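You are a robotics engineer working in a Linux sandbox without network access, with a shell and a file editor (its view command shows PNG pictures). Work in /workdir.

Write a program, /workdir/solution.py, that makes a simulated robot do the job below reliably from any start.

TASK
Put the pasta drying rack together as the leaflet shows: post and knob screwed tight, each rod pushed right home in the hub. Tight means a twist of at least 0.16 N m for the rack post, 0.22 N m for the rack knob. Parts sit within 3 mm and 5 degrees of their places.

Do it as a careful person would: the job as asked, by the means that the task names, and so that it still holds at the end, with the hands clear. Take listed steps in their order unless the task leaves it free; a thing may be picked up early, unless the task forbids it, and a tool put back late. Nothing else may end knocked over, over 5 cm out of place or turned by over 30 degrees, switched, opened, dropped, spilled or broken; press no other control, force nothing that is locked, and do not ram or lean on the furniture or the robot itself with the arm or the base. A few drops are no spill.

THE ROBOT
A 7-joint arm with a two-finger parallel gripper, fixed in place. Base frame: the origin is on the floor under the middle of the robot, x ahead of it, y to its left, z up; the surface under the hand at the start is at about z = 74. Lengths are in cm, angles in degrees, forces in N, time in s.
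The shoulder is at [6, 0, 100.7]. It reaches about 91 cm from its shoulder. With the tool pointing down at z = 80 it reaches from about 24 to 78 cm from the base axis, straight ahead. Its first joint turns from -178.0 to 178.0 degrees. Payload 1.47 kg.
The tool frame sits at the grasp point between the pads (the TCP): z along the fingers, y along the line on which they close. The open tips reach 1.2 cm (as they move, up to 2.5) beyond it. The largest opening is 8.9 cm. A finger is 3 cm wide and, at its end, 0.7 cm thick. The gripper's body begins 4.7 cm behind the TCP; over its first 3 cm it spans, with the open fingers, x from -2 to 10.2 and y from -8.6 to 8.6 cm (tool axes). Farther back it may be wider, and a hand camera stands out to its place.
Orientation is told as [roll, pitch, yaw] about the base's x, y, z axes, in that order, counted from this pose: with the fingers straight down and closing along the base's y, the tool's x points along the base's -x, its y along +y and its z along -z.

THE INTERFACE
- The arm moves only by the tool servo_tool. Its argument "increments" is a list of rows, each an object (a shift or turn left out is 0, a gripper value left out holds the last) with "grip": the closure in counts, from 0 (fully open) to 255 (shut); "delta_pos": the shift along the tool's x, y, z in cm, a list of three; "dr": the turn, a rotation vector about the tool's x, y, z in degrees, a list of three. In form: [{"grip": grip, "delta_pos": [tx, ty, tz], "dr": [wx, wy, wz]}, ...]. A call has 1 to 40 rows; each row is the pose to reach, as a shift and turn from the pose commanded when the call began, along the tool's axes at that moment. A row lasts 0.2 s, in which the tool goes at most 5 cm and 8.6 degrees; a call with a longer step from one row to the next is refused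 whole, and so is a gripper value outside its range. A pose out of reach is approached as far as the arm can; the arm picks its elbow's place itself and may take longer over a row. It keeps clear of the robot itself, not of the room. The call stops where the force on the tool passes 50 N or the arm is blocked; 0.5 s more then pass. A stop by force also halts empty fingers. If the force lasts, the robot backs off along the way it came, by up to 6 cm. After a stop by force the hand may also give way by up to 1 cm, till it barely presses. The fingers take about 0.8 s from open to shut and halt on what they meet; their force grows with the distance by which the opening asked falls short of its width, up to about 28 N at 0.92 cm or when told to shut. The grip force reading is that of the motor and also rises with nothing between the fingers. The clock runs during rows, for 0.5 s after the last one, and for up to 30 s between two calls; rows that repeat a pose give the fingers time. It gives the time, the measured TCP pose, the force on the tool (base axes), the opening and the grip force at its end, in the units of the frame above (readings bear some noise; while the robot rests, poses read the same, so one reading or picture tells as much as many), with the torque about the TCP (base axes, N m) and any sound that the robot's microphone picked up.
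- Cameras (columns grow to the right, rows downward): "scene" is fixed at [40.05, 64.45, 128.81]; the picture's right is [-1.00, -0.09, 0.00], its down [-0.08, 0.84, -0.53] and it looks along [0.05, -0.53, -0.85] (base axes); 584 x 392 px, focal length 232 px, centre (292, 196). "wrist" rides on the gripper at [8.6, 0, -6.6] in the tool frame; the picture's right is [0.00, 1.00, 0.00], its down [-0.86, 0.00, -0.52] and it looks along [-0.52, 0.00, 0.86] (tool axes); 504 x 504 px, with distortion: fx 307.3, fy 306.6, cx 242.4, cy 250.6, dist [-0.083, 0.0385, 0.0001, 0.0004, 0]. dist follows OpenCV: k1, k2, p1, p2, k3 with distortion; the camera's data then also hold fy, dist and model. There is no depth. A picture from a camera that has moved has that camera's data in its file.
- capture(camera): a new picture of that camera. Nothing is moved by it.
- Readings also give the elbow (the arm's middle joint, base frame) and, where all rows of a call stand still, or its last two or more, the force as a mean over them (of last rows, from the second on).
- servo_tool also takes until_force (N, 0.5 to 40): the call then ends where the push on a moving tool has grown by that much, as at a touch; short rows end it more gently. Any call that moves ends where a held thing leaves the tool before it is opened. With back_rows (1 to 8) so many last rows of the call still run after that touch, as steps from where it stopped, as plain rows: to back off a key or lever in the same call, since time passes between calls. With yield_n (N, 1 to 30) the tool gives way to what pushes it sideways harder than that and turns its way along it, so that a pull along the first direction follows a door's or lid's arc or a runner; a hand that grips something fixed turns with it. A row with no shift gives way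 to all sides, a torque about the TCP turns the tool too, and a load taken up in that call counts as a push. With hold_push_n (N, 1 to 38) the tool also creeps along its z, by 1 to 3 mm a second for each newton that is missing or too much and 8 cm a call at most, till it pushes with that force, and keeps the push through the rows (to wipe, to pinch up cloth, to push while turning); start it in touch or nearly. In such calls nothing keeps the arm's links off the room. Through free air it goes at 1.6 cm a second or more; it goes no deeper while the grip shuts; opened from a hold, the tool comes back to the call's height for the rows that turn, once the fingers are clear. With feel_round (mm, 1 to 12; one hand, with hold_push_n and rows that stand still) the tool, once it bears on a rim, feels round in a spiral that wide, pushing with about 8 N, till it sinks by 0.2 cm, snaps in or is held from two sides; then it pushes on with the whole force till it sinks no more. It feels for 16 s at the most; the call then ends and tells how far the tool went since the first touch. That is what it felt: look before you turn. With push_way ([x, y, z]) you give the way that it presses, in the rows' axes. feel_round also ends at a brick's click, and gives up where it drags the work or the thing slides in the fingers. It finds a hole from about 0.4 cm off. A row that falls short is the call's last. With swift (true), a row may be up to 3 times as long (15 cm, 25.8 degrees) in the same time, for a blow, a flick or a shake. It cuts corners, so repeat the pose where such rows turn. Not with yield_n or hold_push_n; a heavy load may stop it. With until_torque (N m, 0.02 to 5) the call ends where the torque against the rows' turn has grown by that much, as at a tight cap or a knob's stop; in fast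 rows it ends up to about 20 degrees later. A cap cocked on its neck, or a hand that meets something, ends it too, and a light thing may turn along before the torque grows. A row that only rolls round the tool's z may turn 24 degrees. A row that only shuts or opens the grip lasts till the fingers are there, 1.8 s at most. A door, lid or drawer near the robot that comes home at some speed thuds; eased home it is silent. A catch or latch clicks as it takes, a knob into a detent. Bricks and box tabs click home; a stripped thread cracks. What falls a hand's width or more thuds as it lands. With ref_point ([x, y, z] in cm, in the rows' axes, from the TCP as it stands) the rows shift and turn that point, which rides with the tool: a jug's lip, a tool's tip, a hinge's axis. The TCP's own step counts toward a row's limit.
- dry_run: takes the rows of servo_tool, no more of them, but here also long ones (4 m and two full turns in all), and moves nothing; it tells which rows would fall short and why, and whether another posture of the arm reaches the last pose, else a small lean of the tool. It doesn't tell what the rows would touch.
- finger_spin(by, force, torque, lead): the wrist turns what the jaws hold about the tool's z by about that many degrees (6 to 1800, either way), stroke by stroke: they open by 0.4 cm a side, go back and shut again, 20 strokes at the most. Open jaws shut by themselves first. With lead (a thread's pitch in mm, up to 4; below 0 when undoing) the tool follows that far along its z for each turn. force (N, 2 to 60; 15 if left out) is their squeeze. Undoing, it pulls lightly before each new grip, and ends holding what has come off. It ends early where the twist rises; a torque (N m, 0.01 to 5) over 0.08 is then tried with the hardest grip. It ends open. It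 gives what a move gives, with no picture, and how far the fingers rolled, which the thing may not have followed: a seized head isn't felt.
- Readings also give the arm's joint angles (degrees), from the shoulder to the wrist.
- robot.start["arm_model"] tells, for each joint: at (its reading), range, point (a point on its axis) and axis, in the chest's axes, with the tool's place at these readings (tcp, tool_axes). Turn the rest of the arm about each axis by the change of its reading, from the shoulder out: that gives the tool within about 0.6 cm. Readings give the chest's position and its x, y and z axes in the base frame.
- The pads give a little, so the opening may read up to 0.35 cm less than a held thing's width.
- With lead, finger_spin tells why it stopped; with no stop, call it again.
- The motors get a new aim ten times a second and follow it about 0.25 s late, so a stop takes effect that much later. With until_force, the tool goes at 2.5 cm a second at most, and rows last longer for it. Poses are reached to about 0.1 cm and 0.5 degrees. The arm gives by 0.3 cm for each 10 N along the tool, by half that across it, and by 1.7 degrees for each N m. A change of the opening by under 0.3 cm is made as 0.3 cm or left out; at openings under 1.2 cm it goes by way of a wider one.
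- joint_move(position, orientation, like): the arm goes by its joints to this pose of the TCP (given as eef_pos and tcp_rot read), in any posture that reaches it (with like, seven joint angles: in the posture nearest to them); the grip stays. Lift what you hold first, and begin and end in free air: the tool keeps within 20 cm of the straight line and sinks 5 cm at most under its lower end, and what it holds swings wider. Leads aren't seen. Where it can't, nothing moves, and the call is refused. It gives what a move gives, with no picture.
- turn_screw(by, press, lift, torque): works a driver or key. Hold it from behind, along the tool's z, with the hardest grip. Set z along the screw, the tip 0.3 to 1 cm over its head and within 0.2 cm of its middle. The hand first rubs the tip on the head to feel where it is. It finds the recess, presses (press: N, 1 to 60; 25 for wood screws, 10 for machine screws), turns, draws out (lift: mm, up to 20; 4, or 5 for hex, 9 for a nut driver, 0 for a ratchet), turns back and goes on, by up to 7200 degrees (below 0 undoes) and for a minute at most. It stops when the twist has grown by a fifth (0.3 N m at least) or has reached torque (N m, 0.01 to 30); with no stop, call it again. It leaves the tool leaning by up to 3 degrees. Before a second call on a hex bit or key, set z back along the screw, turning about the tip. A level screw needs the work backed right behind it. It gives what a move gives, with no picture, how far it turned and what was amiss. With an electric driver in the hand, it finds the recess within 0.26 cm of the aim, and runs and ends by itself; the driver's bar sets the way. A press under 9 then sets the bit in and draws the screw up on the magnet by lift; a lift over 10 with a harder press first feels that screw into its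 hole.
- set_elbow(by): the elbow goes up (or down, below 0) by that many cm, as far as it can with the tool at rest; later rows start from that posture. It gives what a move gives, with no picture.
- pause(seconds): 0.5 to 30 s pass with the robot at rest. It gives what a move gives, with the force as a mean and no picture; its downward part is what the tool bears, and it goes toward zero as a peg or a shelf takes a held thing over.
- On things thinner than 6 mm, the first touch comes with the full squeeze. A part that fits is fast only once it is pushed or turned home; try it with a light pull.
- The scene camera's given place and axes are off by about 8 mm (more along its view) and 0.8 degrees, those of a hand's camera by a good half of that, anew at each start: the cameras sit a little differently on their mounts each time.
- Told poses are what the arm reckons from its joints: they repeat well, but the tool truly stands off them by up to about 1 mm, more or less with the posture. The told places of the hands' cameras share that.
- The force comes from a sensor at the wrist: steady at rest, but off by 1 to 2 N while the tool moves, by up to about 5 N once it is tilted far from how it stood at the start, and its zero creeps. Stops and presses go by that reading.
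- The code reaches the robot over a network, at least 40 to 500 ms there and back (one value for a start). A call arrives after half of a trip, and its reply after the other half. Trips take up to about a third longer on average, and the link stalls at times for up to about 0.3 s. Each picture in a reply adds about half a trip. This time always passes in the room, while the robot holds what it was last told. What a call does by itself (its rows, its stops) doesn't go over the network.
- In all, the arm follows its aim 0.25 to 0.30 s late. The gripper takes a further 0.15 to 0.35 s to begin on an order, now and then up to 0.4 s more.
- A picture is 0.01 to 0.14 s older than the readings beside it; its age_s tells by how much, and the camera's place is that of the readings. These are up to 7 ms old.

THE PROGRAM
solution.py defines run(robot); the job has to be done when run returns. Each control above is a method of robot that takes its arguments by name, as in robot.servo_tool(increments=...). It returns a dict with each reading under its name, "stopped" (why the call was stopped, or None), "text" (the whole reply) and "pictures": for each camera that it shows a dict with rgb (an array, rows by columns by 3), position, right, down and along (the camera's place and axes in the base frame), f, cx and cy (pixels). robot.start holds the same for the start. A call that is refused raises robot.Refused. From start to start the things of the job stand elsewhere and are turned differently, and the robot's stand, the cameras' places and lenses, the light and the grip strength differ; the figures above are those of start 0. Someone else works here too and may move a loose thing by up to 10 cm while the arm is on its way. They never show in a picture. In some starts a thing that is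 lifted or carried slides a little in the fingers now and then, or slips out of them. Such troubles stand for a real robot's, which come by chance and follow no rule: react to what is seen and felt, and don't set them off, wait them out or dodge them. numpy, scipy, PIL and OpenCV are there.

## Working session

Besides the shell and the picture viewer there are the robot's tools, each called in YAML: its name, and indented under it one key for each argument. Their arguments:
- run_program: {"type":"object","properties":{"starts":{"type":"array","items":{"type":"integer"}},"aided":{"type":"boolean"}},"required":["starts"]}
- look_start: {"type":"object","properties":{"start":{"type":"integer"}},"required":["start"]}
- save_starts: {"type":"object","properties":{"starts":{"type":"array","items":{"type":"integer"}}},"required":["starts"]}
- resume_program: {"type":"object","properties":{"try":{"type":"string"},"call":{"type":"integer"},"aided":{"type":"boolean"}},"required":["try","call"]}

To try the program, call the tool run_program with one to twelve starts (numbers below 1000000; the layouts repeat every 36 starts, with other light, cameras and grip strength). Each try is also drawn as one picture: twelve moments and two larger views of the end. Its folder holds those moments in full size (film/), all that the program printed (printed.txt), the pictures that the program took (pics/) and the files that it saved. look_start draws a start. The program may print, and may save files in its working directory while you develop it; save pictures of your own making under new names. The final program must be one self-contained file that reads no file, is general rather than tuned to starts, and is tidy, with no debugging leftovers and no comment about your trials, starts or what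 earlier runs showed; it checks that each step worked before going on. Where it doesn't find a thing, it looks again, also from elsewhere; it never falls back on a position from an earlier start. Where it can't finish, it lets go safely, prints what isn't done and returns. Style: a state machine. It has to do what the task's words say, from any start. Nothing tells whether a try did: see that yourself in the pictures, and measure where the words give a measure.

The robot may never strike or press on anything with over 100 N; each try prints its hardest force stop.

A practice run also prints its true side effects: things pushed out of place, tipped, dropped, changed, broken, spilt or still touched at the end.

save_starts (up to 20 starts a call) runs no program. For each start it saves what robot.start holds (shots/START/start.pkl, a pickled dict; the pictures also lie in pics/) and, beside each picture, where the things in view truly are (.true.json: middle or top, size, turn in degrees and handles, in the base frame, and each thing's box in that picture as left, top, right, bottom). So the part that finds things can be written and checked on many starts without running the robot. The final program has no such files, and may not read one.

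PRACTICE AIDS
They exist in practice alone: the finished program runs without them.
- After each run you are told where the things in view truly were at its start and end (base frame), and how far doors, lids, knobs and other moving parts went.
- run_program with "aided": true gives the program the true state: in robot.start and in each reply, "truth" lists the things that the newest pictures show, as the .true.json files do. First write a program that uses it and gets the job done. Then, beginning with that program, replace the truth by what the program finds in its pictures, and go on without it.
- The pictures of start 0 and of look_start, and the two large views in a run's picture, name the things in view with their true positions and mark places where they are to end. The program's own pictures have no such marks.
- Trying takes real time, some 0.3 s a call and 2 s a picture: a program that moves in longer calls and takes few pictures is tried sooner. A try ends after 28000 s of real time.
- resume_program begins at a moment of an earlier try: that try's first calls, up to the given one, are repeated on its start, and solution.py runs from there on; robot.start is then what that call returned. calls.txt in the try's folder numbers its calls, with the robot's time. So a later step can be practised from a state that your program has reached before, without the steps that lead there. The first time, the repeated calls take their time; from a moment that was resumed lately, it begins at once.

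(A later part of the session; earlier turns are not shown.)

```bash
cd /workdir && cat src/a_geom.py src/b_things.py src/c_see.py
```

```text
from collections import Counter
from contextlib import suppress
from dataclasses import dataclass
from enum import Enum, auto
from functools import cache
from itertools import product

import cv2
import numpy as np
from scipy.ndimage import correlate1d, gaussian_filter1d
from scipy.sparse.csgraph import dijkstra
from scipy.spatial.transform import Rotation

UP = np.array([0.0, 0.0, 1.0])
TOOL_DOWN = np.diag([-1.0, 1.0, -1.0])


def unit(v):
    v = np.asarray(v, float)
    return v / np.maximum(np.linalg.norm(v, axis=-1, keepdims=True), 1e-12)


def norm(v):
    return np.linalg.norm(v, axis=-1)


def heading(degrees):
    a = np.radians(degrees)
    return np.stack([np.cos(a), np.sin(a), 0 * a], axis=-1)


def bearing(v):
    return float(np.degrees(np.arctan2(v[1], v[0])))


def angle_between(a, b):
    return float(np.degrees(np.arccos(np.clip(unit(a) @ unit(b), -1, 1))))


def rotation(vector):
    return Rotation.from_rotvec(np.array(vector, float), degrees=True).as_matrix()


def rotation_vector(matrix):
    return Rotation.from_matrix(matrix).as_rotvec(degrees=True)


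def swing(a, b):
    """The least rotation that takes direction a to direction b."""
    return rotation(unit(np.cross(a, b)) * angle_between(a, b))


def axes(z, x=(1.0, 0.13, 0.07)):
    """Axes with the given z and with x as near to the given one as can be."""
    z, x = unit(z), np.asarray(x, float)
    x = unit(x - z * (x @ z))
    return np.column_stack([x, np.cross(z, x), z])


class Pose:
    """A place p with axes R."""

    def __init__(self, p=(0, 0, 0), R=np.eye(3)):
        self.p, self.R = np.array(p, float), np.array(R, float)
        self.x, self.y, self.z = self.R.T

    def __matmul__(self, other):
        return Pose(self.p + self.R @ other.p, self.R @ other.R)

    def __call__(self, points):
        return np.asarray(points, float) @ self.R.T + self.p

    def local(self, points):
        return (np.asarray(points, float) - self.p) @ self.R

    def inverse(self):
        return Pose(-self.p @ self.R, self.R.T)

    def shifted(self, shift):
        return Pose(self.p + shift, self.R)

    def turned(self, R, about=None):
        about = self.p if about is None else about
        return Pose(about + R @ (self.p - about), R @ self.R)

    def gap_to(self, other):
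        return norm(other.p - self.p), norm(rotation_vector(self.R.T @ other.R))

    def steps_to(self, other, shift, turn):
        """Poses along the straight way to other, at most shift and turn apart."""
        w = rotation_vector(self.R.T @ other.R)
        n = max(1, int(np.ceil(max(norm(other.p - self.p) / shift, norm(w) / turn))))
        return [Pose(self.p + (other.p - self.p) * k / n, self.R @ rotation(w * k / n))
                for k in range(1, n + 1)]


class Kinematics:
    """Forward and inverse kinematics of the arm, for many postures at once."""
    MAST = np.array([-11.5, 17.0])
    EASY = np.array([[-100, -27, -30, 48, -110, 20, -120], [100, 75, 30, 138, 110, 110, 120]])
    LIMITS = np.array([[-165, -52, -100, 31, -165, -10, -160], [165, 100, 100, 158, 165, 130, 160]])

    def __init__(self, start):
        model = start["arm_model"]
        chest = np.array(start["chest position"], float)
        self.at = np.array(model["at"], float)
        self.points = np.array(model["point"], float) + chest
        self.axes = unit(model["axis"])
        self.tcp = np.array(model["tcp"], float) + chest
        self.tool = Rotation.from_matrix(np.array(model["tool_axes"], float).T).as_matrix()
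        self.cross = np.array([np.cross(a, np.eye(3)).T for a in self.axes])
        self.shoulder = self.points[1]

    def forward(self, q):
        """Tool places, tool axes, joint points and joint axes for postures q."""
        turn = np.radians(np.atleast_2d(q) - self.at)[:, :, None, None]
        R = np.tile(np.eye(3), (len(turn), 1, 1))
        t = np.zeros((len(turn), 3))
        points, directions = [], []
        for j, K in enumerate(self.cross):
            points.append(R @ self.points[j] + t)
            directions.append(R @ self.axes[j])
            R = R @ (np.eye(3) + np.sin(turn[:, j]) * K + (1 - np.cos(turn[:, j])) * (K @ K))
            t = points[-1] - R @ self.points[j]
        return R @ self.tcp + t, R @ self.tool, np.stack(points, 1), np.stack(directions, 1)

    def inverse(self, poses, seeds, rounds=30):
        """Postures near the seeds that reach the poses, and the strain of each."""
        p, R = np.array([pose.p for pose in poses]), np.array([pose.R for pose in poses])
        q = np.array(seeds, float)
        facing = self.forward(q)[1].transpose(0, 2, 1) @ R
        q[:, 6] += np.degrees(np.arctan2(facing[:, 1, 0] - facing[:, 0, 1], facing[:, 0, 0] + facing[:, 1, 1]))
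        ease = np.array([1, 1, 0.35, 1, 1, 1, 1.0])
        reached = np.zeros(len(q), bool)
        for _ in range(rounds):
            todo = np.flatnonzero(~reached)
            if not len(todo):
                break
            at, facing, points, directions = self.forward(q[todo])
            twist = Rotation.from_matrix(R[todo] @ facing.transpose(0, 2, 1)).as_rotvec()
            error = np.hstack([(p[todo] - at) / 30, twist])
            reached[todo] = norm(error) < 1e-3
            J = np.concatenate([np.cross(directions, at[:, None] - points) / 30, directions], 2)
            J = J.transpose(0, 2, 1) * ease
            damping = (1e-4 + 0.05 * (error ** 2).sum(1))[:, None, None] * np.eye(6)
            Jt = J.transpose(0, 2, 1)
            step = (Jt @ np.linalg.solve(J @ Jt + damping, error[:, :, None]))[:, :, 0] * ease
            q[todo] += np.degrees(step / np.maximum(1, np.abs(step).max(1, keepdims=True) / 0.5))
            q[:, 3] = np.clip(q[:, 3], 25, 175)
        q = (q + 180) % 360 - 180
        return q, np.where(reached, self.strain(q), np.inf)

    def mast_room(self, q):
        """How far the upper arm stays from the mast on the robot's stand."""
        return norm(self.forward(q)[2][:, 2:4, :2] - self.MAST).min(1)

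    def strain(self, q):
        """A cost that grows as the arm leaves its easy range, and is infinite past its limits."""
        over = np.maximum((self.EASY[0] - q) / (self.EASY[0] - self.LIMITS[0]),
                          (q - self.EASY[1]) / (self.LIMITS[1] - self.EASY[1]))
        over = np.column_stack([over, (18 - self.mast_room(q)) / 6])
        strain = 2 * (np.maximum(over, 0) ** 2).sum(1) + np.abs(q[:, 2]) / 100 + np.abs(q[:, 6]) / 600
        return np.where(over.max(1) > 1, np.inf, strain)

    def postures(self, poses):
        """The easiest posture for each pose, and its strain."""
        wrists = ((0, 0, 75), (0, 75, 60), (0, -75, 60), (40, 0, 75), (-40, 0, 75))
        seeds = [[bearing(pose.p - 20 * pose.z - self.shoulder), 5, j3, 90, j5, j6, 0]
                 for pose in poses for j3, j5, j6 in wrists]
        q, strain = self.inverse([pose for pose in poses for _ in wrists], seeds)
        best = np.argmin(strain.reshape(len(poses), -1), axis=1) + np.arange(len(poses)) * len(wrists)
        return q[best], strain[best]

    def pose(self, q):
        p, R = self.forward(q)[:2]
        return Pose(p[0], R[0])

    def balls(self, q, carried):
        """Centres and radii of balls that fill the forearm and what it carries (tool frame)."""
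        p, R, points, directions = self.forward(q)
        forearm = points[:, 5:6] - directions[:, 4:5] * np.array([0, 9, 18, 27])[:, None]
        hand = p[:, None] + carried[:, :3] @ R.transpose(0, 2, 1)
        return np.concatenate([forearm, hand], 1), np.r_[8.0, 6.5, 6.0, 6.0, carried[:, 3]]


TABLE = 74.0
BOARD = TABLE + 0.9


@dataclass(eq=False)
class Shape:
    """A turned part: drums (low, high, radius, rounding) along its z, from its underside."""
    name: str
    drums: tuple
    wooden: bool = True

    def __post_init__(self):
        self.length = max(drum[1] for drum in self.drums)
        self.radius = max(drum[2] for drum in self.drums)


FOOT = Shape("foot", ((0, 3.5, 9.0, 0.3), (3.5, 5.0, 0.4, 0.05)), wooden=False)
POST = Shape("post", ((0, 18.0, 1.5, 0.12), (17, 22.25, 0.7, 0.1), (22, 23.6, 0.38, 0.05)))
HUB = Shape("hub", ((0, 2.6, 4.19, 0.16), (2, 4.42, 1.95, 0.22)))
KNOB = Shape("knob", ((0, 2, 1.2, 0.14), (1.46, 3.53, 1.7, 0.67)))
ROD = Shape("rod", ((0, 17.0, 0.5, 0.1),))
CUP = Shape("cup", ((0, 3.0, 2.5, 0.05),), wooden=False)
SHOULDER = Shape("shoulder", ((0, 40.0, 8.0, 4.0),), wooden=False)


class Thing:
    """A shape in a pose; support tells how much of its outline the pictures bore out."""

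    def __init__(self, shape, pose, support=0.0):
        self.shape, self.pose, self.support = shape, pose, support
        self.middle = pose.p + pose.z * shape.length / 2
        self.bound = np.hypot(shape.length / 2, shape.radius)

    @classmethod
    def around(cls, shape, middle, axis=UP):
        return cls(shape, Pose(middle - unit(axis) * shape.length / 2, axes(axis)))

    def carried(self, frame):
        return Thing(self.shape, frame @ self.pose, self.support)

    def flipped(self):
        """The thing turned end for end, with its widest drum where it is now."""
        low, high, _, _ = max(self.shape.drums, key=lambda drum: drum[2])
        return Thing(self.shape, self.pose @ Pose(UP * (low + high), np.diag([1.0, -1.0, -1.0])))

    def distance(self, points):
        local = self.pose.local(points)
        r, h = np.hypot(local[..., 0], local[..., 1]), local[..., 2]
        nearest = np.inf
        for low, high, radius, rounding in self.shape.drums:
            a = r - radius + rounding
            b = np.abs(h - (low + high) / 2) - (high - low) / 2 + rounding
            gap = np.hypot(np.maximum(a, 0), np.maximum(b, 0)) + np.minimum(np.maximum(a, b), 0)
            nearest = np.minimum(nearest, gap - rounding)
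        return nearest

    def lowest(self):
        slope = self.pose.z[2]
        return self.pose.p[2] + min(
            min((low + rounding) * slope, (high - rounding) * slope) - rounding
            - (radius - rounding) * np.sqrt(max(0, 1 - slope ** 2))
            for low, high, radius, rounding in self.shape.drums)

    def resting(self, level):
        return Thing(self.shape, self.pose.shifted(UP * (level - self.lowest())))

    def settled(self):
        """The thing set plumb, or level on the table or a board, where it is so but for a hair."""
        axis, slope = self.pose.z, np.degrees(np.arcsin(abs(self.pose.z[2]) - 1e-9))
        if slope > 87:
            return Thing.around(self.shape, self.middle, UP * axis[2])
        level = Thing.around(self.shape, self.middle, axis * [1, 1, 0])
        floors = [floor for floor in (TABLE, BOARD) if slope < 1.8 and abs(level.lowest() - floor) < 0.3]
        return level.resting(floors[0]) if floors else self

    def balls(self):
        """Balls (x, y, z, radius) that fill the thing."""
        rows = []
        for low, high, radius, _ in self.shape.drums:
            r = min(radius, (high - low) / 2)
            ring = heading(np.arange(0, 360, 36)) * (radius - r) if radius > r else np.zeros((1, 3))
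            for h in np.linspace(low + r, high - r, int((high - low) / max(r, 1.0))):
                rows += [[*point, r] for point in self.pose(ring + UP * h)]
        return np.array(rows)

    def outline(self, eye, spacing):
        """Points of the drums' outlines as seen from eye, their tangents and outward normals."""
        eye = self.pose.local(eye)
        away, toward = np.hypot(eye[0], eye[1]), bearing(eye)
        parts = []
        for low, high, radius, rounding in self.shape.drums:
            r, low, high = radius - rounding, low + rounding, high - rounding
            out = heading(np.linspace(0, 360, max(24, int(6.3 * radius / spacing)), endpoint=False))
            for h, side in ((low, -1), (high, 1)):
                rim = out[(out @ eye > r) != (side * (eye[2] - h) > 0)]
                parts.append((rim * r + UP * h, np.cross(UP, rim), rim + UP * side, rounding))
            if away > r:
                h = np.arange(low + spacing / 2, high, spacing)[:, None]
                for side in heading(toward + np.degrees(np.arccos(r / away)) * np.array([1, -1])):
                    parts.append((side * r + UP * h, UP + 0 * h, side + 0 * h, rounding))
        points, tangents, outward = (np.vstack([part[k] for part in parts]) for k in range(3))
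        normals = unit(np.cross(tangents, points - eye))
        normals *= np.sign((normals * outward).sum(1))[:, None]
        points += normals * np.concatenate([[part[3]] * len(part[0]) for part in parts])[:, None]
        return self.pose(points), tangents @ self.pose.R.T, normals @ self.pose.R.T


class Box:
    def __init__(self, frame, low, high):
        low, high = np.array(low, float), np.array(high, float)
        self.pose, self.half = frame @ Pose((low + high) / 2), np.abs(high - low) / 2
        self.middle, self.bound = self.pose.p, norm(self.half)

    def distance(self, points):
        d = np.abs(self.pose.local(points)) - self.half
        return norm(np.maximum(d, 0)) + np.minimum(d.max(-1), 0)


class Leaflet:
    """A card on an easel; its pose is the middle of its lower edge, with x pointing behind it."""
    WIDTH, DEPTH, HEIGHT, LEAN = 42.0, 19.3, 26.5, 29.0

    def __init__(self, pose):
        self.pose, self.middle, self.bound = pose, pose([10, 0, 12]), 27.0

    def distance(self, points):
        x, y, z = np.moveaxis(self.pose.local(points), -1, 0)
        cos, sin, _ = heading(self.LEAN)
        sides = [z * sin - x * cos, x - self.DEPTH, z - self.HEIGHT, np.abs(y) - self.WIDTH / 2]
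        return np.maximum.reduce(sides) - 0.6


def tip_depth(gap):
    """How far the finger tips stand beyond the TCP at an opening."""
    return np.sqrt(5.5 ** 2 - (gap / 2 - 0.895) ** 2) - 3.0


def finger_boxes(tool, gap):
    tip, y = tip_depth(gap), gap / 2
    boxes = [Box(tool, (-2, -7, -9), (2.2, 7, -4.2))]
    for side in (-1, 1):
        boxes += [Box(tool, (-1.5, side * y, tip), (1.5, side * (y + 0.7), tip - 1.9)),
                  Box(tool, (-1.5, side * y, tip - 1.9), (1.5, side * (y + 1.4), tip - 4.0)),
                  Box(tool, (-1.8, side * (y + 0.3), tip - 4.0), (1.8, side * (y + 2.2), tip - 7))]
    return boxes


def hand_balls(gap):
    """Balls (x, y, z, radius) that fill the hand, its camera and the wrist, in the tool frame."""
    tip, y = tip_depth(gap), gap / 2
    rows = [[9, 0, -7.3, 3.5], [5.5, 0, -10.5, 3.5], [0, 0, -10.8, 4.6], [0, 0, -14, 5],
            [0, 0, -18, 5.5], [0, 0, -22, 6]]
    rows += [[0, across, -6.9, 2.4] for across in (-3.6, -1.2, 1.2, 3.6)]
    for side in (-1, 1):
        rows += [[x, side * (y + 0.35), tip - back, 0.35]
                 for x in (-1.2, -0.4, 0.4, 1.2) for back in (0.3, 1.2)]
        rows += [[x, side * (y + 0.7), tip - back, 0.7] for x in (-0.9, 0, 0.9) for back in (2.5, 3.6)]
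        rows += [[x, side * (y + out), tip - back, 1.0]
                 for x in (-0.8, 0.8) for out, back in ((1.1, 4.6), (2.6, 6.1))]
    return np.array(rows)


def clearance(points, radii, bodies):
    """The least gap between balls (points [..., n, 3]) and the table or the bodies."""
    gap = (points[..., 2] - TABLE - radii).min(-1)
    flat = points.reshape(-1, 3)
    low, high = flat.min(0), flat.max(0)
    for body in bodies:
        if norm(body.middle - np.clip(body.middle, low, high)) < body.bound + 10:
            gap = np.minimum(gap, (body.distance(points) - radii).min(-1))
    return gap


MOUNT = Pose([8.62, 0, -6.55], axes([-0.517, 0, 0.856], [0, 1, 0]))


def ramp(values, low, high):
    return np.clip((values - low) / (high - low), 0, 1)


class Camera:
    """What holds for all pictures of the hand camera: its error on the mount and colour cast."""

    def __init__(self):
        self.error = Pose()
        self.cast = np.zeros(3, np.float32)


class View:
    """A picture of the hand camera."""

    def __init__(self, camera, picture, tool, gap):
        self.camera, self.lens, self.gap = camera, picture, gap
        self.rgb = np.asarray(picture["rgb"], np.float32)
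        facing = axes(picture["along"], picture["right"])
        self.tool = Pose(tool.p, facing @ MOUNT.R.T)
        self.fingers = finger_boxes(self.tool, gap)

    @property
    def pose(self):
        return self.tool @ MOUNT @ self.camera.error

    def project(self, points):
        local = self.pose.local(points)
        depth = np.maximum(local[..., 2], 0.1)
        x, y = np.clip(local[..., 0] / depth, -2, 2), np.clip(local[..., 1] / depth, -2, 2)
        k1, k2, p1, p2 = self.lens["dist"][:4]
        r = x * x + y * y
        radial = 1 + k1 * r + k2 * r * r
        u = x * radial + 2 * p1 * x * y + p2 * (r + 2 * x * x)
        v = y * radial + 2 * p2 * x * y + p1 * (r + 2 * y * y)
        return np.stack([self.lens["f"] * u + self.lens["cx"],
                         self.lens["fy"] * v + self.lens["cy"]], -1)

    def framed(self, pixels, border=4):
        rows, columns = self.rgb.shape[:2]
        return ((pixels > border) & (pixels < np.array([columns, rows]) - 1 - border)).all(-1)

    def colours(self, pixels):
        return cv2.remap(self.rgb, pixels.astype(np.float32), None, cv2.INTER_LINEAR,
                         borderMode=cv2.BORDER_REPLICATE)

    def tints(self, rgb):
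        """Warmth, greenness and lightness of colours, counted from those of the table."""
        r, g, b = np.moveaxis(np.log(rgb + 6) - self.camera.cast, -1, 0)
        return r - (g + b) / 2, g - (r + b) / 2, g

    def hidden(self, points, bodies, margin=0.1):
        """Which points have one of the bodies between them and the camera."""
        eye = self.pose.p
        span, rays = norm(points - eye), unit(points - eye)
        hidden = np.zeros(len(points), bool)
        for body in bodies:
            along = rays @ (body.middle - eye)
            near = np.flatnonzero(~hidden & (norm(eye + rays * along[:, None] - body.middle)
                                             < body.bound + margin))
            t = along[near, None] + np.linspace(-1, 1, 25) * body.bound
            t = np.clip(t, 0, span[near, None] - 2 * margin - 0.3)
            hidden[near] = (body.distance(eye + rays[near, None] * t[..., None]) < margin).any(1)
        return hidden

    def edges(self, thing, reach, bodies, inner=False):
        """For points of a thing's silhouette: the picture's edge within reach pixels of each.

        With inner, the points are those of outlines that are seen against the thing itself.
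        """
        eye = self.pose.p
        points, tangents, normals = thing.outline(eye, max(norm(thing.middle - eye), 10) / 70)
        outside = points + normals * norm(points - eye)[:, None] / 120
        pixels = self.project(points)
        keep = (self.framed(pixels) & ~self.hidden(outside, [*self.fingers, *bodies])
                & (self.hidden(eye + (outside - eye) * 9, [thing], 0) == inner))
        if inner:
            keep &= ~self.hidden(outside, [thing], 0) & (thing.distance(outside) > 0)
        if keep.sum() < 8:
            return None
        points, tangents, normals, pixels = (a[keep] for a in (points, tangents, normals, pixels))
        along = unit(self.project(points + 0.01 * tangents) - pixels)
        across = along[:, ::-1] * [1, -1]
        gain = ((self.project(points + 0.01 * normals) - pixels) * across).sum(1) / 0.01
        across *= np.sign(gain)[:, None]

        step = max(0.5, reach / 12)
        s = np.arange(-reach - 5 * step, reach + 5.5 * step, step)
        line = pixels[:, None] + s[:, None] * across[:, None]
        rgb = sum(self.colours(line + k * along[:, None]) for k in (-1.5, 0, 1.5)) / 3
        slope = norm(gaussian_filter1d(rgb, 1.5, axis=1, order=1))
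        before, at, after = slope[:, 4:-6], slope[:, 5:-5], slope[:, 6:-4]
        strength = at / (at + 4) * (at > 0.8) * (at >= before) * (at > after)
        if thing.shape.wooden:
            wood = ramp(self.tints(rgb)[0], 0.02, 0.25)
            strength *= ramp(wood[:, :-10], 0, 0.3) * (1 + 3 * ramp(wood[:, :-10] - wood[:, 10:], 0, 0.6))
        best = np.argmax(strength * np.exp(-0.5 * (s[5:-5] / reach) ** 2), axis=1)
        before, at, after, strength = (a[np.arange(len(best)), best] for a in (before, at, after, strength))
        peak = 0.5 * (before - after) / np.minimum(before - 2 * at + after, -1e-6)
        offset = s[5 + best] + step * np.clip(peak, -0.5, 0.5)
        return Edges(points, normals * np.abs(gain)[:, None], across, offset, ramp(strength, 0, 0.5))


@dataclass
class Edges:
    points: np.ndarray
    gain: np.ndarray
    across: np.ndarray
    offset: np.ndarray
    weight: np.ndarray

    def slopes(self, centre, frame):
        """How the offsets change with a shift (cm) and a turn (degrees) about centre."""
        turning = np.radians(np.cross(self.points - centre, self.gain))
        return np.hstack([self.gain @ frame, turning @ frame])


def fit(thing, views, spread, frame=np.eye(3), reach=12.0, bodies=(), calibrate=False):
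    """Move a thing till its silhouette lies on the edges in the views.

    spread says how far it may be off (shifts and turns along the axes of frame). With
    calibrate, the camera's error on its mount is found along with it.
    """
    spread = np.r_[spread, np.repeat([0.6, 1.0], 3) * (calibrate or 1e-4), 0.3, [0.7] * 2 * len(views)]
    moved = np.zeros(len(spread))
    for reach in np.maximum(3.0, reach * np.array([1, 1, 0.6, 0.35, 0.2, 0])[(0 if reach > 4 else 4):]):
        blocks, seen = [], []
        for k, view in enumerate(views):
            edges = view.edges(thing, reach, bodies)
            if edges is not None:
                block = np.zeros((len(edges.offset), len(spread)))
                block[:, :6] = edges.slopes(thing.middle, frame)
                block[:, 6:12] = -edges.slopes(view.pose.p, view.pose.R)
                block[:, 12] = 1
                block[:, 13 + 2 * k:15 + 2 * k] = edges.across
                blocks.append(block)
                seen.append(edges)
        if not seen:
            return Thing(thing.shape, thing.pose)
        J = np.vstack(blocks)
        offset = np.concatenate([edges.offset for edges in seen])
        weight = np.concatenate([edges.weight for edges in seen])
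        share = np.concatenate([[min(1, 25 / len(edges.weight))] * len(edges.weight) for edges in seen])
        miss = offset
        for scale in np.geomspace(reach, max(0.5, reach / 8), 6):
            weighted = J.T * weight * share / (1 + (miss / scale) ** 2) / max(1.0, reach / 6) ** 2
            step = np.linalg.solve(weighted @ J + np.diag(spread ** -2), weighted @ offset - moved / spread ** 2)
            miss = offset - J @ step
        moved[:12] += step[:12]
        pose = thing.pose.turned(rotation(frame @ step[3:6]), thing.middle).shifted(frame @ step[:3])
        borne = (weight > 0.3) & (np.abs(miss) < 1.0)
        ends = np.abs(unit(J[:, :3] @ frame.T) @ pose.z) > 0.5
        support = borne.mean()
        if thing.shape.length > 4 * thing.shape.radius and ends.any():
            support = 0.6 * support + 0.4 * borne[ends].mean()
        thing = Thing(thing.shape, pose, float(support))
        if calibrate:
            views[0].camera.error @= Pose(step[6:9], rotation(step[9:12]))
    return thing


ON_TABLE = [1.0, 1.0, 0.01, 0.01, 0.01, 0.01]
ANYHOW = [1.0, 1.0, 1.0, 8.0, 8.0, 8.0]
GOOD, FAIR, POOR = 0.8, 0.55, 0.35


def track(thing, views, spread, frame=np.eye(3), reach=12.0, bodies=()):
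    """Like fit, but where that fails it begins anew from places further off."""
    best = fit(thing, views, spread, frame, reach, bodies)
    shifts = [thing.pose.z * along for along in (1, -1, 2, -2, 3, -3)]
    shifts += [*(frame * np.minimum(spread[:3], 1.0)).T, *(-frame * np.minimum(spread[:3], 1.0)).T]
    for shift in shifts:
        if best.support < GOOD and 0.3 < norm(shift) and norm(shift @ frame / spread[:3]) < 3.5:
            other = fit(Thing(thing.shape, thing.pose.shifted(shift)), views, spread, frame, reach, bodies)
            best = other if other.support > best.support + 0.05 else best
    return best


def likelihood(thing, views, bodies):
    """How well a fitted thing's silhouette, inner outlines and height agree with the views."""
    inner = [edges for edges in (view.edges(thing, 5, bodies, inner=True) for view in views) if edges]
    borne = np.concatenate([[], *((edges.weight > 0.3) & (np.abs(edges.offset) < 1.5) for edges in inner)])
    return thing.support + 0.5 * (borne - 0.4).sum() / (len(borne) + 30) - ramp(TABLE - thing.lowest(), 0.3, 1.3)


def identify(thing, views, bodies=()):
    """Find how a thing lies, from its rough place: upright, upside down or on its side."""
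    first = fit(thing, views, ANYHOW, bodies=bodies)
    if thing.shape in (ROD, POST):
        return first if first.support > GOOD else track(first, views, ANYHOW, bodies=bodies)
    merits = {first: likelihood(first, views, bodies) + 0.02}

    def consider(guess):
        seen = fit(guess, views, [1, 1, 1, 15, 15, 15], bodies=bodies)
        merits[seen] = likelihood(seen, views, bodies)

    for axis in (UP, -UP, *heading(np.arange(0, 360, 45)), *(heading(np.arange(0, 360, 60)) - UP)):
        if max(merits.values()) < 0.92:
            consider(Thing.around(thing.shape, thing.middle, axis))
    consider(max(merits, key=merits.get).flipped())
    return max(merits, key=merits.get)


def hole_bearing(hub, views, bodies):
    """The bearing (0 to 60) of the holes in an upright hub's rim, and how clearly they show."""
    turns, heights = np.arange(0, 360, 0.5), np.linspace(-0.9, 0.9, 19)
    out = heading(turns)
    rim = hub.pose.p + UP * (HOLE_HEIGHT - SEATS[HUB]) + out * HUB.radius
    r = np.hypot(heights[:, None], np.radians(np.arange(-15, 15.1, 0.5)) * HUB.radius)
    inside, around = ramp(HOLE_RADIUS - r, -0.03, 0.06), (r > HOLE_RADIUS + 0.05) & (r < HOLE_RADIUS + 0.35)
    pattern = around / around.sum() - inside / inside.sum()
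    total, weights = 0, 1e-6
    for view in views:
        light = view.tints(view.colours(view.project(rim + UP * heights[:, None, None])))[2]
        dark = sum(correlate1d(row, part, mode="wrap") for row, part in zip(light, pattern))
        facing = (out * unit((view.pose.p - rim) * [1, 1, 0])).sum(1)
        seen = view.framed(view.project(rim), 20) & ~view.hidden(rim + out * 0.3, [*view.fingers, *bodies], 0.6)
        weight = gaussian_filter1d(ramp(facing, 0.55, 0.95) * seen, 6, mode="wrap").reshape(6, -1)
        total, weights = total + (dark.reshape(6, -1) * weight).sum(0), weights + weight.sum(0)
    score = total / weights
    peak = np.argmax(score)
    near = np.arange(-14, 15)
    share = np.maximum(0, score[(peak + near) % len(score)] - 0.4 * score[peak]) + 1e-9
    return (peak + near @ share / share.sum()) * 0.5, float(score[peak])
```

```bash
cd /workdir && cat src/d_survey.py src/e_arm.py
```

```text
def rectangle(x0, x1, half_width):
    return np.array([[x0, -half_width], [x1, -half_width], [x1, half_width], [x0, half_width]])


def circle(radius):
    return heading(np.arange(0, 360, 10))[:, :2] * radius


class Overview:
    """The tints of the table as seen from straight above, put together from several views."""
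    STEP = 0.3
    CORNER = np.array([8.0, -66.0])

    def __init__(self, views, level, bodies=()):
        cells = np.stack(np.mgrid[:325, :490], -1) * self.STEP + self.CORNER
        self.points = np.dstack([cells, np.full(cells.shape[:2], level)])
        coarse = self.points[2::5, 2::5]
        total, weights = 0, 0
        for view in views:
            pixels = view.project(self.points)
            hidden = view.hidden(coarse.reshape(-1, 3), [*view.fingers, *bodies], 0.8)
            hidden = np.kron(hidden.reshape(coarse.shape[:2]), np.ones((5, 5), bool))
            weight = (view.framed(pixels) & ~hidden) * unit(view.pose.p - self.points)[..., 2] ** 24
            total = total + np.stack(view.tints(view.colours(pixels))) * weight
            weights = weights + weight
        self.seen = weights > 0
        self.warm, self.green, self.light = (self.blurred(t / np.maximum(weights, 1e-30), 0.25) for t in total)

    def blurred(self, image, size):
        return cv2.GaussianBlur(image.astype(np.float32), (0, 0), size / self.STEP)

    def room(self, mask):
        """For each cell of a mask, how far away its border is."""
        return cv2.distanceTransform(np.pad(mask, 1).astype(np.uint8), cv2.DIST_L2, 3)[1:-1, 1:-1] * self.STEP

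    def table_tints(self):
        """The commonest tints, which are those of the bare table."""
        tints = np.stack([self.warm, self.green, self.light], -1)[self.seen][::7]
        common = np.median(tints, axis=0)
        for limit in (0.1, 0.05, 0.03):
            common = np.median(tints[norm(tints[:, :2] - common[:2]) < limit], axis=0)
        return common

    def bare(self):
        """Where the table's top is seen with nothing on it."""
        plain = (self.blurred(self.warm - self.green, 0.4) < 0.06) & (np.abs(self.blurred(self.green, 0.6)) < 0.035)
        plain = self.room(self.seen & plain & (self.light > -0.9)) > 1.0
        _, labels, stats, _ = cv2.connectedComponentsWithStats(plain.astype(np.uint8))
        return labels == 1 + np.argmax(np.r_[stats[1:, cv2.CC_STAT_AREA], 0])

    def table(self):
        inside = np.zeros(self.seen.shape, np.uint8)
        cells = cv2.findNonZero(self.bare().astype(np.uint8))
        if cells is not None:
            cv2.fillConvexPoly(inside, cv2.convexHull(cells), 1)
        return inside > 0

    def rims(self, image, contrast, where):
        """A map whose sum over a shape tells how much of its rim lies on a drop in the image."""
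        slope = np.stack(np.gradient(self.blurred(image, 0.2)))
        slope *= (where & (self.room(self.seen) > 1)) / np.maximum(np.hypot(*slope), contrast * self.STEP)
        return -(np.gradient(slope[0], axis=0) + np.gradient(slope[1], axis=1)).astype(np.float32)

    def matches(self, rims, outline, angles=(0,)):
        """For each cell: how much of an outline is borne out there at best, and at which angle."""
        size = int(norm(outline).max() / self.STEP) + 2
        length = norm(outline - np.roll(outline, 1, axis=0)).sum() / self.STEP
        scores, turns = np.zeros_like(rims), np.zeros_like(rims)
        for angle in angles:
            corners = (outline @ rotation(UP * angle)[:2, :2].T / self.STEP + size)[:, ::-1]
            shape = np.zeros((2 * size + 1, 2 * size + 1), np.uint8)
            cv2.fillPoly(shape, [np.round(corners * 16).astype(np.int32)], 1, shift=4)
            score = cv2.filter2D(rims, -1, shape.astype(np.float32) / length, borderType=cv2.BORDER_CONSTANT)
            turns[score > scores] = angle
            scores = np.maximum(scores, score)
        return scores, turns

    def best(self, matches, least, taken=()):
        """The pose of the best match that lies in none of the things taken, if it is good enough."""
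        scores, turns = matches
        cells = np.argwhere(scores > least)
        for thing in taken:
            cells = cells[thing.distance(self.points[tuple(cells.T)] * [1, 1, 0] + UP * thing.middle[2]) > 0.45]
        if not len(cells):
            return None
        cell = tuple(cells[np.argmax(scores[tuple(cells.T)])])
        return Pose(self.points[cell], rotation(UP * turns[cell]))

    def cell(self, point):
        index = np.round((point[:2] - self.CORNER) / self.STEP).astype(int)
        return tuple(np.clip(index, 0, np.array(self.seen.shape) - 1))

    def paleness(self):
        return np.minimum(self.warm, 0.1) - 1.5 * self.green + 0.3 * self.light


POST_OUTLINE = np.array([[-11.8, -1.5], [6.2, -1.5], [6.2, -0.7], [10.5, -0.7],
                         [10.5, 0.7], [6.2, 0.7], [6.2, 1.5], [-11.8, 1.5]])
# Heights of the parts' places over the table; then the distances from its place, along its axis,
# at which a part meets the rack and at which it comes to rest before it is screwed down.
SEATS = {POST: 3.57, HUB: 21.57, KNOB: 25.97}
MEETS = {POST: 1.45, HUB: 5.6, KNOB: 1.2, ROD: 2.8}
RESTS = {POST: 0.55, HUB: 0.0, KNOB: 0.7, ROD: 0.0}
HOLE_HEIGHT, HOLE_RADIUS, HOLE_END, DROOP = 22.87, 0.6, 1.4, 2.1


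class Scene:
    """What is known of the things on the table."""

    def __init__(self, shoulder):
        self.robot = Thing(SHOULDER, Pose(shoulder - UP * 32))
        self.foot = self.leaflet = self.overview = None
        self.stands, self.loose = [], []
        self.stack = []
        self.hole_bearing = 0.0
        self.filled = set()

    def home(self, shape, hole=0):
        """A part in its place on the rack."""
        base = self.foot.pose.p
        if shape is not ROD:
            return Thing(shape, Pose(base + UP * SEATS[shape]))
        out = heading(self.hole_bearing + 60 * hole)
        return Thing(ROD, Pose(base + UP * HOLE_HEIGHT + out * HOLE_END, axes(out, UP)))

    def left(self, shape, hole=0):
        """A part as it rests on the rack when it has been put on and let go."""
        return self.hanging(hole) if shape is ROD else Thing(shape, self.home(shape).pose.shifted(UP * RESTS[shape]))

    def hanging(self, hole):
        """A rod in its hole, drooping as the play lets it."""
        pose = self.home(ROD, hole).pose
        return Thing(ROD, pose.turned(rotation(-DROOP * pose.y), pose([0, 0, 1.4])))

    def rack(self):
        return [self.home(shape) for shape in self.stack] + [self.hanging(hole) for hole in self.filled]

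    def bodies(self, but=None):
        bodies = [self.robot, self.leaflet, self.foot, *self.stands, *self.loose, *self.rack()]
        return [body for body in bodies if body is not None and body is not but]

    def tall(self):
        return [body for body in (self.leaflet, *self.rack()) if body is not None]

    def read_surroundings(self, views):
        """Find the table, the leaflet, the boards and the foot."""
        warm, green, light = Overview(views, TABLE).table_tints()
        views[0].camera.cast += light + np.array([warm - green, 0, -warm - 2 * green]) * 2 / 3
        low = self.overview = Overview(views, TABLE + 0.6, self.rack())
        table = low.table()
        self.top, low.table_room = low.room(~table) < 0.7, low.room(table)

        rims = low.rims(low.paleness(), 0.05, self.top)
        found = low.best(low.matches(rims, rectangle(0, 8, Leaflet.WIDTH / 2), range(-50, 51, 2)), 0.42)
        if found:
            self.leaflet = Leaflet(found.shifted(-0.6 * UP))

        rims = low.rims(low.green + 0.2 * low.light, 0.03, self.top)
        self.stands = []
        board = low.best(low.matches(rims, rectangle(-10, 10, 11.5), range(0, 180, 2)), 0.55)
        if board:
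            self.stands += [Box(board, (-10, -11.5, -1), (10, 11.5, 0.3))]
            self.stands += [Box(board, (x - 0.5, -11, 0), (x + 0.5, 11, 2.0)) for x in (-5.5, 5.5)]
        board = low.best(low.matches(rims, rectangle(-14, 14, 6.5), range(0, 180, 2)), 0.55, self.stands[:1])
        if board:
            green = low.blurred(low.green, 1.0)
            end = max(board([[10, 0, 0.3], [-10, 0, 0.3]]), key=lambda point: green[low.cell(point)])
            cup = fit(Thing(CUP, Pose(end)), views, [0.4, 0.4, 0.01, 0.01, 0.01, 0.01], reach=5)
            self.stands += [Box(board, (-14.1, -6.6, -1), (14.1, 6.6, 0.3)), cup]

        high = Overview(views, TABLE + 3.4, [self.leaflet] if self.leaflet else [])
        found = high.best(high.matches(high.rims(high.paleness(), 0.05, self.top), circle(FOOT.radius)), 0.6)
        if found:
            self.foot = fit(Thing(FOOT, Pose(found.p - 3.4 * UP)), views, ON_TABLE, bodies=self.rack())
        return found is not None

    def read_parts(self, views):
        """Find the parts that aren't on the rack yet."""
        over = Overview(views, TABLE + 2.4, self.tall())
        light = over.rims(ramp(over.warm, 0.03, 0.25), 0.3, self.top)
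        dark = over.rims(ramp(over.warm, 0.15, 0.35) * ramp(-over.green, -0.05, 0), 0.4, self.top)
        self.loose = []
        for shape, rims, outline, angles in ((HUB, dark, circle(HUB.radius), [0]),
                                             (POST, light, POST_OUTLINE, range(0, 360, 4)),
                                             (ROD, light, rectangle(-8.5, 8.5, 0.5), range(0, 180, 3)),
                                             (KNOB, light, circle(KNOB.radius), [0])):
            missing = 6 - len(self.filled) if shape is ROD else int(shape not in self.stack)
            matches = over.matches(rims, outline, angles if missing else [])
            found, taken = [], list(self.loose)
            for _ in range(missing + 2):
                match = over.best(matches, 0.3 if shape is HUB else 0.56, taken)
                if not match or sum(thing.support > FAIR for thing in found) == missing:
                    break
                guess = Thing.around(shape, match.p, match.x if len(angles) > 1 else UP)
                thing = identify(guess, views, self.tall())
                if all(other.distance(thing.middle) > 0 for other in self.loose + found):
                    found.append(thing)
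                taken += [guess, thing]
            self.loose += sorted(found, key=lambda thing: -thing.support)[:missing]


class Setback(Exception):
    """A step didn't work; the message tells what was seen or felt."""


class NoWay(Setback):
    """The arm can't get to a pose."""


WIDE_OPEN = 8.9


class Arm:
    """The robot's controls, in terms of poses; load is the thing held, in the tool's frame."""

    def __init__(self, robot):
        self.robot, self.kinematics, self.camera = robot, Kinematics(robot.start), Camera()
        self.load, self.width = None, 0.0
        self.read(robot.start)

    def read(self, reply):
        turn = Rotation.from_euler("xyz", reply["tcp_rot"], degrees=True).as_matrix()
        self.pose = Pose(reply["eef_pos"], turn @ TOOL_DOWN)
        self.q = np.array(reply["joint angles"], float)
        self.gap = float(reply["finger_gap"])
        slipped = "left the tool" in str(reply.get("stopped")) or self.gap < self.width - max(0.3, 0.3 * self.width)
        if self.load and slipped:
            name, self.load = self.load.shape.name, None
            raise Setback(f"the {name} has left the fingers")
        return reply

    def call(self, control, **arguments):
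        try:
            return self.read(getattr(self.robot, control)(**arguments))
        except self.robot.Refused as refusal:
            raise Setback(f"{control} was refused: {refusal}") from None

    def look(self):
        picture = self.robot.capture(camera="wrist")["pictures"]["wrist"]
        return View(self.camera, picture, self.pose, self.gap)

    def held(self):
        return self.load.carried(self.pose)

    def follow(self, poses, **options):
        """Run through poses; tells whether the tool was stopped on the way."""
        for first in range(0, len(poses), 40):
            here = self.pose
            rows = [{"delta_pos": here.local(pose.p).tolist(), "dr": rotation_vector(here.R.T @ pose.R).tolist()}
                    for pose in poses[first:first + 40]]
            if self.call("servo_tool", increments=rows, **options)["stopped"]:
                return True
        return False

    def glide(self, pose, step=2.0):
        """Go straight to a pose through free air."""
        if self.follow(self.pose.steps_to(pose, step, 6.0)):
            raise Setback("the hand was stopped on its way")

    def feel(self, pose, force, step=0.1):
        """Go straight toward a pose till the push has grown by force; tells whether it has."""
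        return self.follow(self.pose.steps_to(pose, step, 2.0), until_force=force)

    def roll(self, angle):
        """Turn the hand about the line of its fingers."""
        turns = np.linspace(0, angle, 2 + int(abs(angle) / 20))[1:]
        if self.follow([self.pose @ Pose(R=rotation(UP * turn)) for turn in turns]):
            raise Setback("the hand was stopped as it turned")

    def open(self, gap):
        self.load = None
        counts = int(np.clip(round((8.92 - gap) / 0.0351), 0, 255))
        self.call("servo_tool", increments=[{"grip": counts}])

    def shut(self):
        self.call("servo_tool", increments=[{"grip": 255}])

    def carried(self):
        balls = hand_balls(self.gap)
        return np.vstack([balls, self.load.balls()]) if self.load else balls

    def detours(self, q):
        """Postures that hold the tool higher than q does, or off to a side."""
        pose = self.kinematics.pose(q)
        outward = bearing(pose.p - self.kinematics.shoulder)
        shifts = [UP * lift + aside for lift in (5, 12, 22, 34) for aside in (0, -8 * pose.z, -12 * heading(outward))]
        shifts += [UP * lift + heading(outward + turn) * reach
                   for turn in range(0, 360, 60) for lift, reach in ((2, 9), (6, 18), (24, 18))]
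        postures, strain = self.kinematics.inverse([pose.shifted(shift) for shift in shifts], [q] * len(shifts))
        raised = [q - turn * np.eye(7)[1] for turn in (6, 14, 25, 40) if q[1] - turn > -35]
        return [*postures[np.isfinite(strain) & (np.abs(postures - q).max(1) < 90)], *raised]

    def route(self, goal, bodies, margin):
        """The postures along the shortest route to the goal that is clear of the bodies, if any."""
        kinematics, carried, ends = self.kinematics, self.carried(), np.array([self.q, goal])
        room_at_ends = clearance(*kinematics.balls(ends, carried), bodies)
        off_mast = min(11.0, kinematics.mast_room(ends).min() - 0.5)

        @cache
        def clear(a, b):
            path = np.linspace(nodes[a], nodes[b], 2 + int(np.abs(nodes[b] - nodes[a]).max() / 2))
            leeway = room_at_ends - 0.3 + margin / 30 * norm(path[:, None] - ends)
            room = clearance(*kinematics.balls(path, carried), bodies)
            return kinematics.mast_room(path).min() > off_mast and (room > np.minimum(leeway.min(1), margin)).all()

        nodes = np.array([*ends, *self.detours(self.q), *self.detours(goal)])
        lengths = 12 + norm((nodes[:, None] - nodes) * [1, 1, 0.6, 0.7, 0.3, 0.3, 0.2])
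        lengths[[k for k in range(2, len(nodes)) if not clear(k, k)]] = np.inf
        while True:
            total, towards_goal = dijkstra(lengths, indices=1, return_predecessors=True)
            if not np.isfinite(total[0]):
                return None
            path = [0]
            while path[-1] != 1:
                path.append(towards_goal[path[-1]])
            blocked = [(a, b) for a, b in zip(path, path[1:]) if not clear(min(a, b), max(a, b))]
            if not blocked:
                return nodes[path]
            for a, b in blocked:
                lengths[a, b] = lengths[b, a] = np.inf

    def legs(self, a, b):
        """The postures that cut the way from a to b into legs on which the tool goes fairly straight."""
        path = self.kinematics.forward(np.linspace(a, b, 9))[0]
        bulge = norm(path - np.linspace(path[0], path[-1], 9)).max()
        if bulge < 14 and path[:, 2].min() > min(path[0, 2], path[-1, 2]) - 3:
            return [b]
        return self.legs(a, (a + b) / 2) + self.legs((a + b) / 2, b)

    def waypoints(self, goal, bodies):
        for margin in (3.0, 1.2):
            path = self.route(goal, bodies, margin)
            if path is not None:
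                return [q for a, b in zip(path, path[1:]) for q in self.legs(a, b)]
        raise NoWay("no clear way is found for the arm")

    def swing_to(self, pose, q):
        """Go to a pose along the way that a steady turn of the joints to posture q gives."""
        if q[5] > 5:
            angles = Rotation.from_matrix(pose.R @ TOOL_DOWN).as_euler("xyz", degrees=True)
            try:
                reply = self.robot.joint_move(position=pose.p.tolist(), orientation=angles.tolist(), like=q.tolist())
                return self.read(reply)["stopped"]
            except self.robot.Refused:
                pass
        n = 2 + int(np.abs(q - self.q).sum() / 12)
        corners = [self.pose, *map(self.kinematics.pose, np.linspace(self.q, q, n)[1:-1]), pose]
        return self.follow([step for a, b in zip(corners, corners[1:]) for step in a.steps_to(b, 3.5, 7.0)])

    def travel(self, pose, posture, bodies):
        """Go to a pose in free air, round the bodies."""
        for _ in range(5):
            waypoints = self.waypoints(posture, bodies)
            for q in waypoints:
                if self.swing_to(pose if q is waypoints[-1] else self.kinematics.pose(q), q):
                    raise Setback("the arm was stopped on its way")
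                if np.abs(self.q - q).max() > 12:
                    break
            shift, turn = self.pose.gap_to(pose)
            if shift < 0.6 and turn < 2:
                return
        raise NoWay("the arm doesn't get where it should")
```

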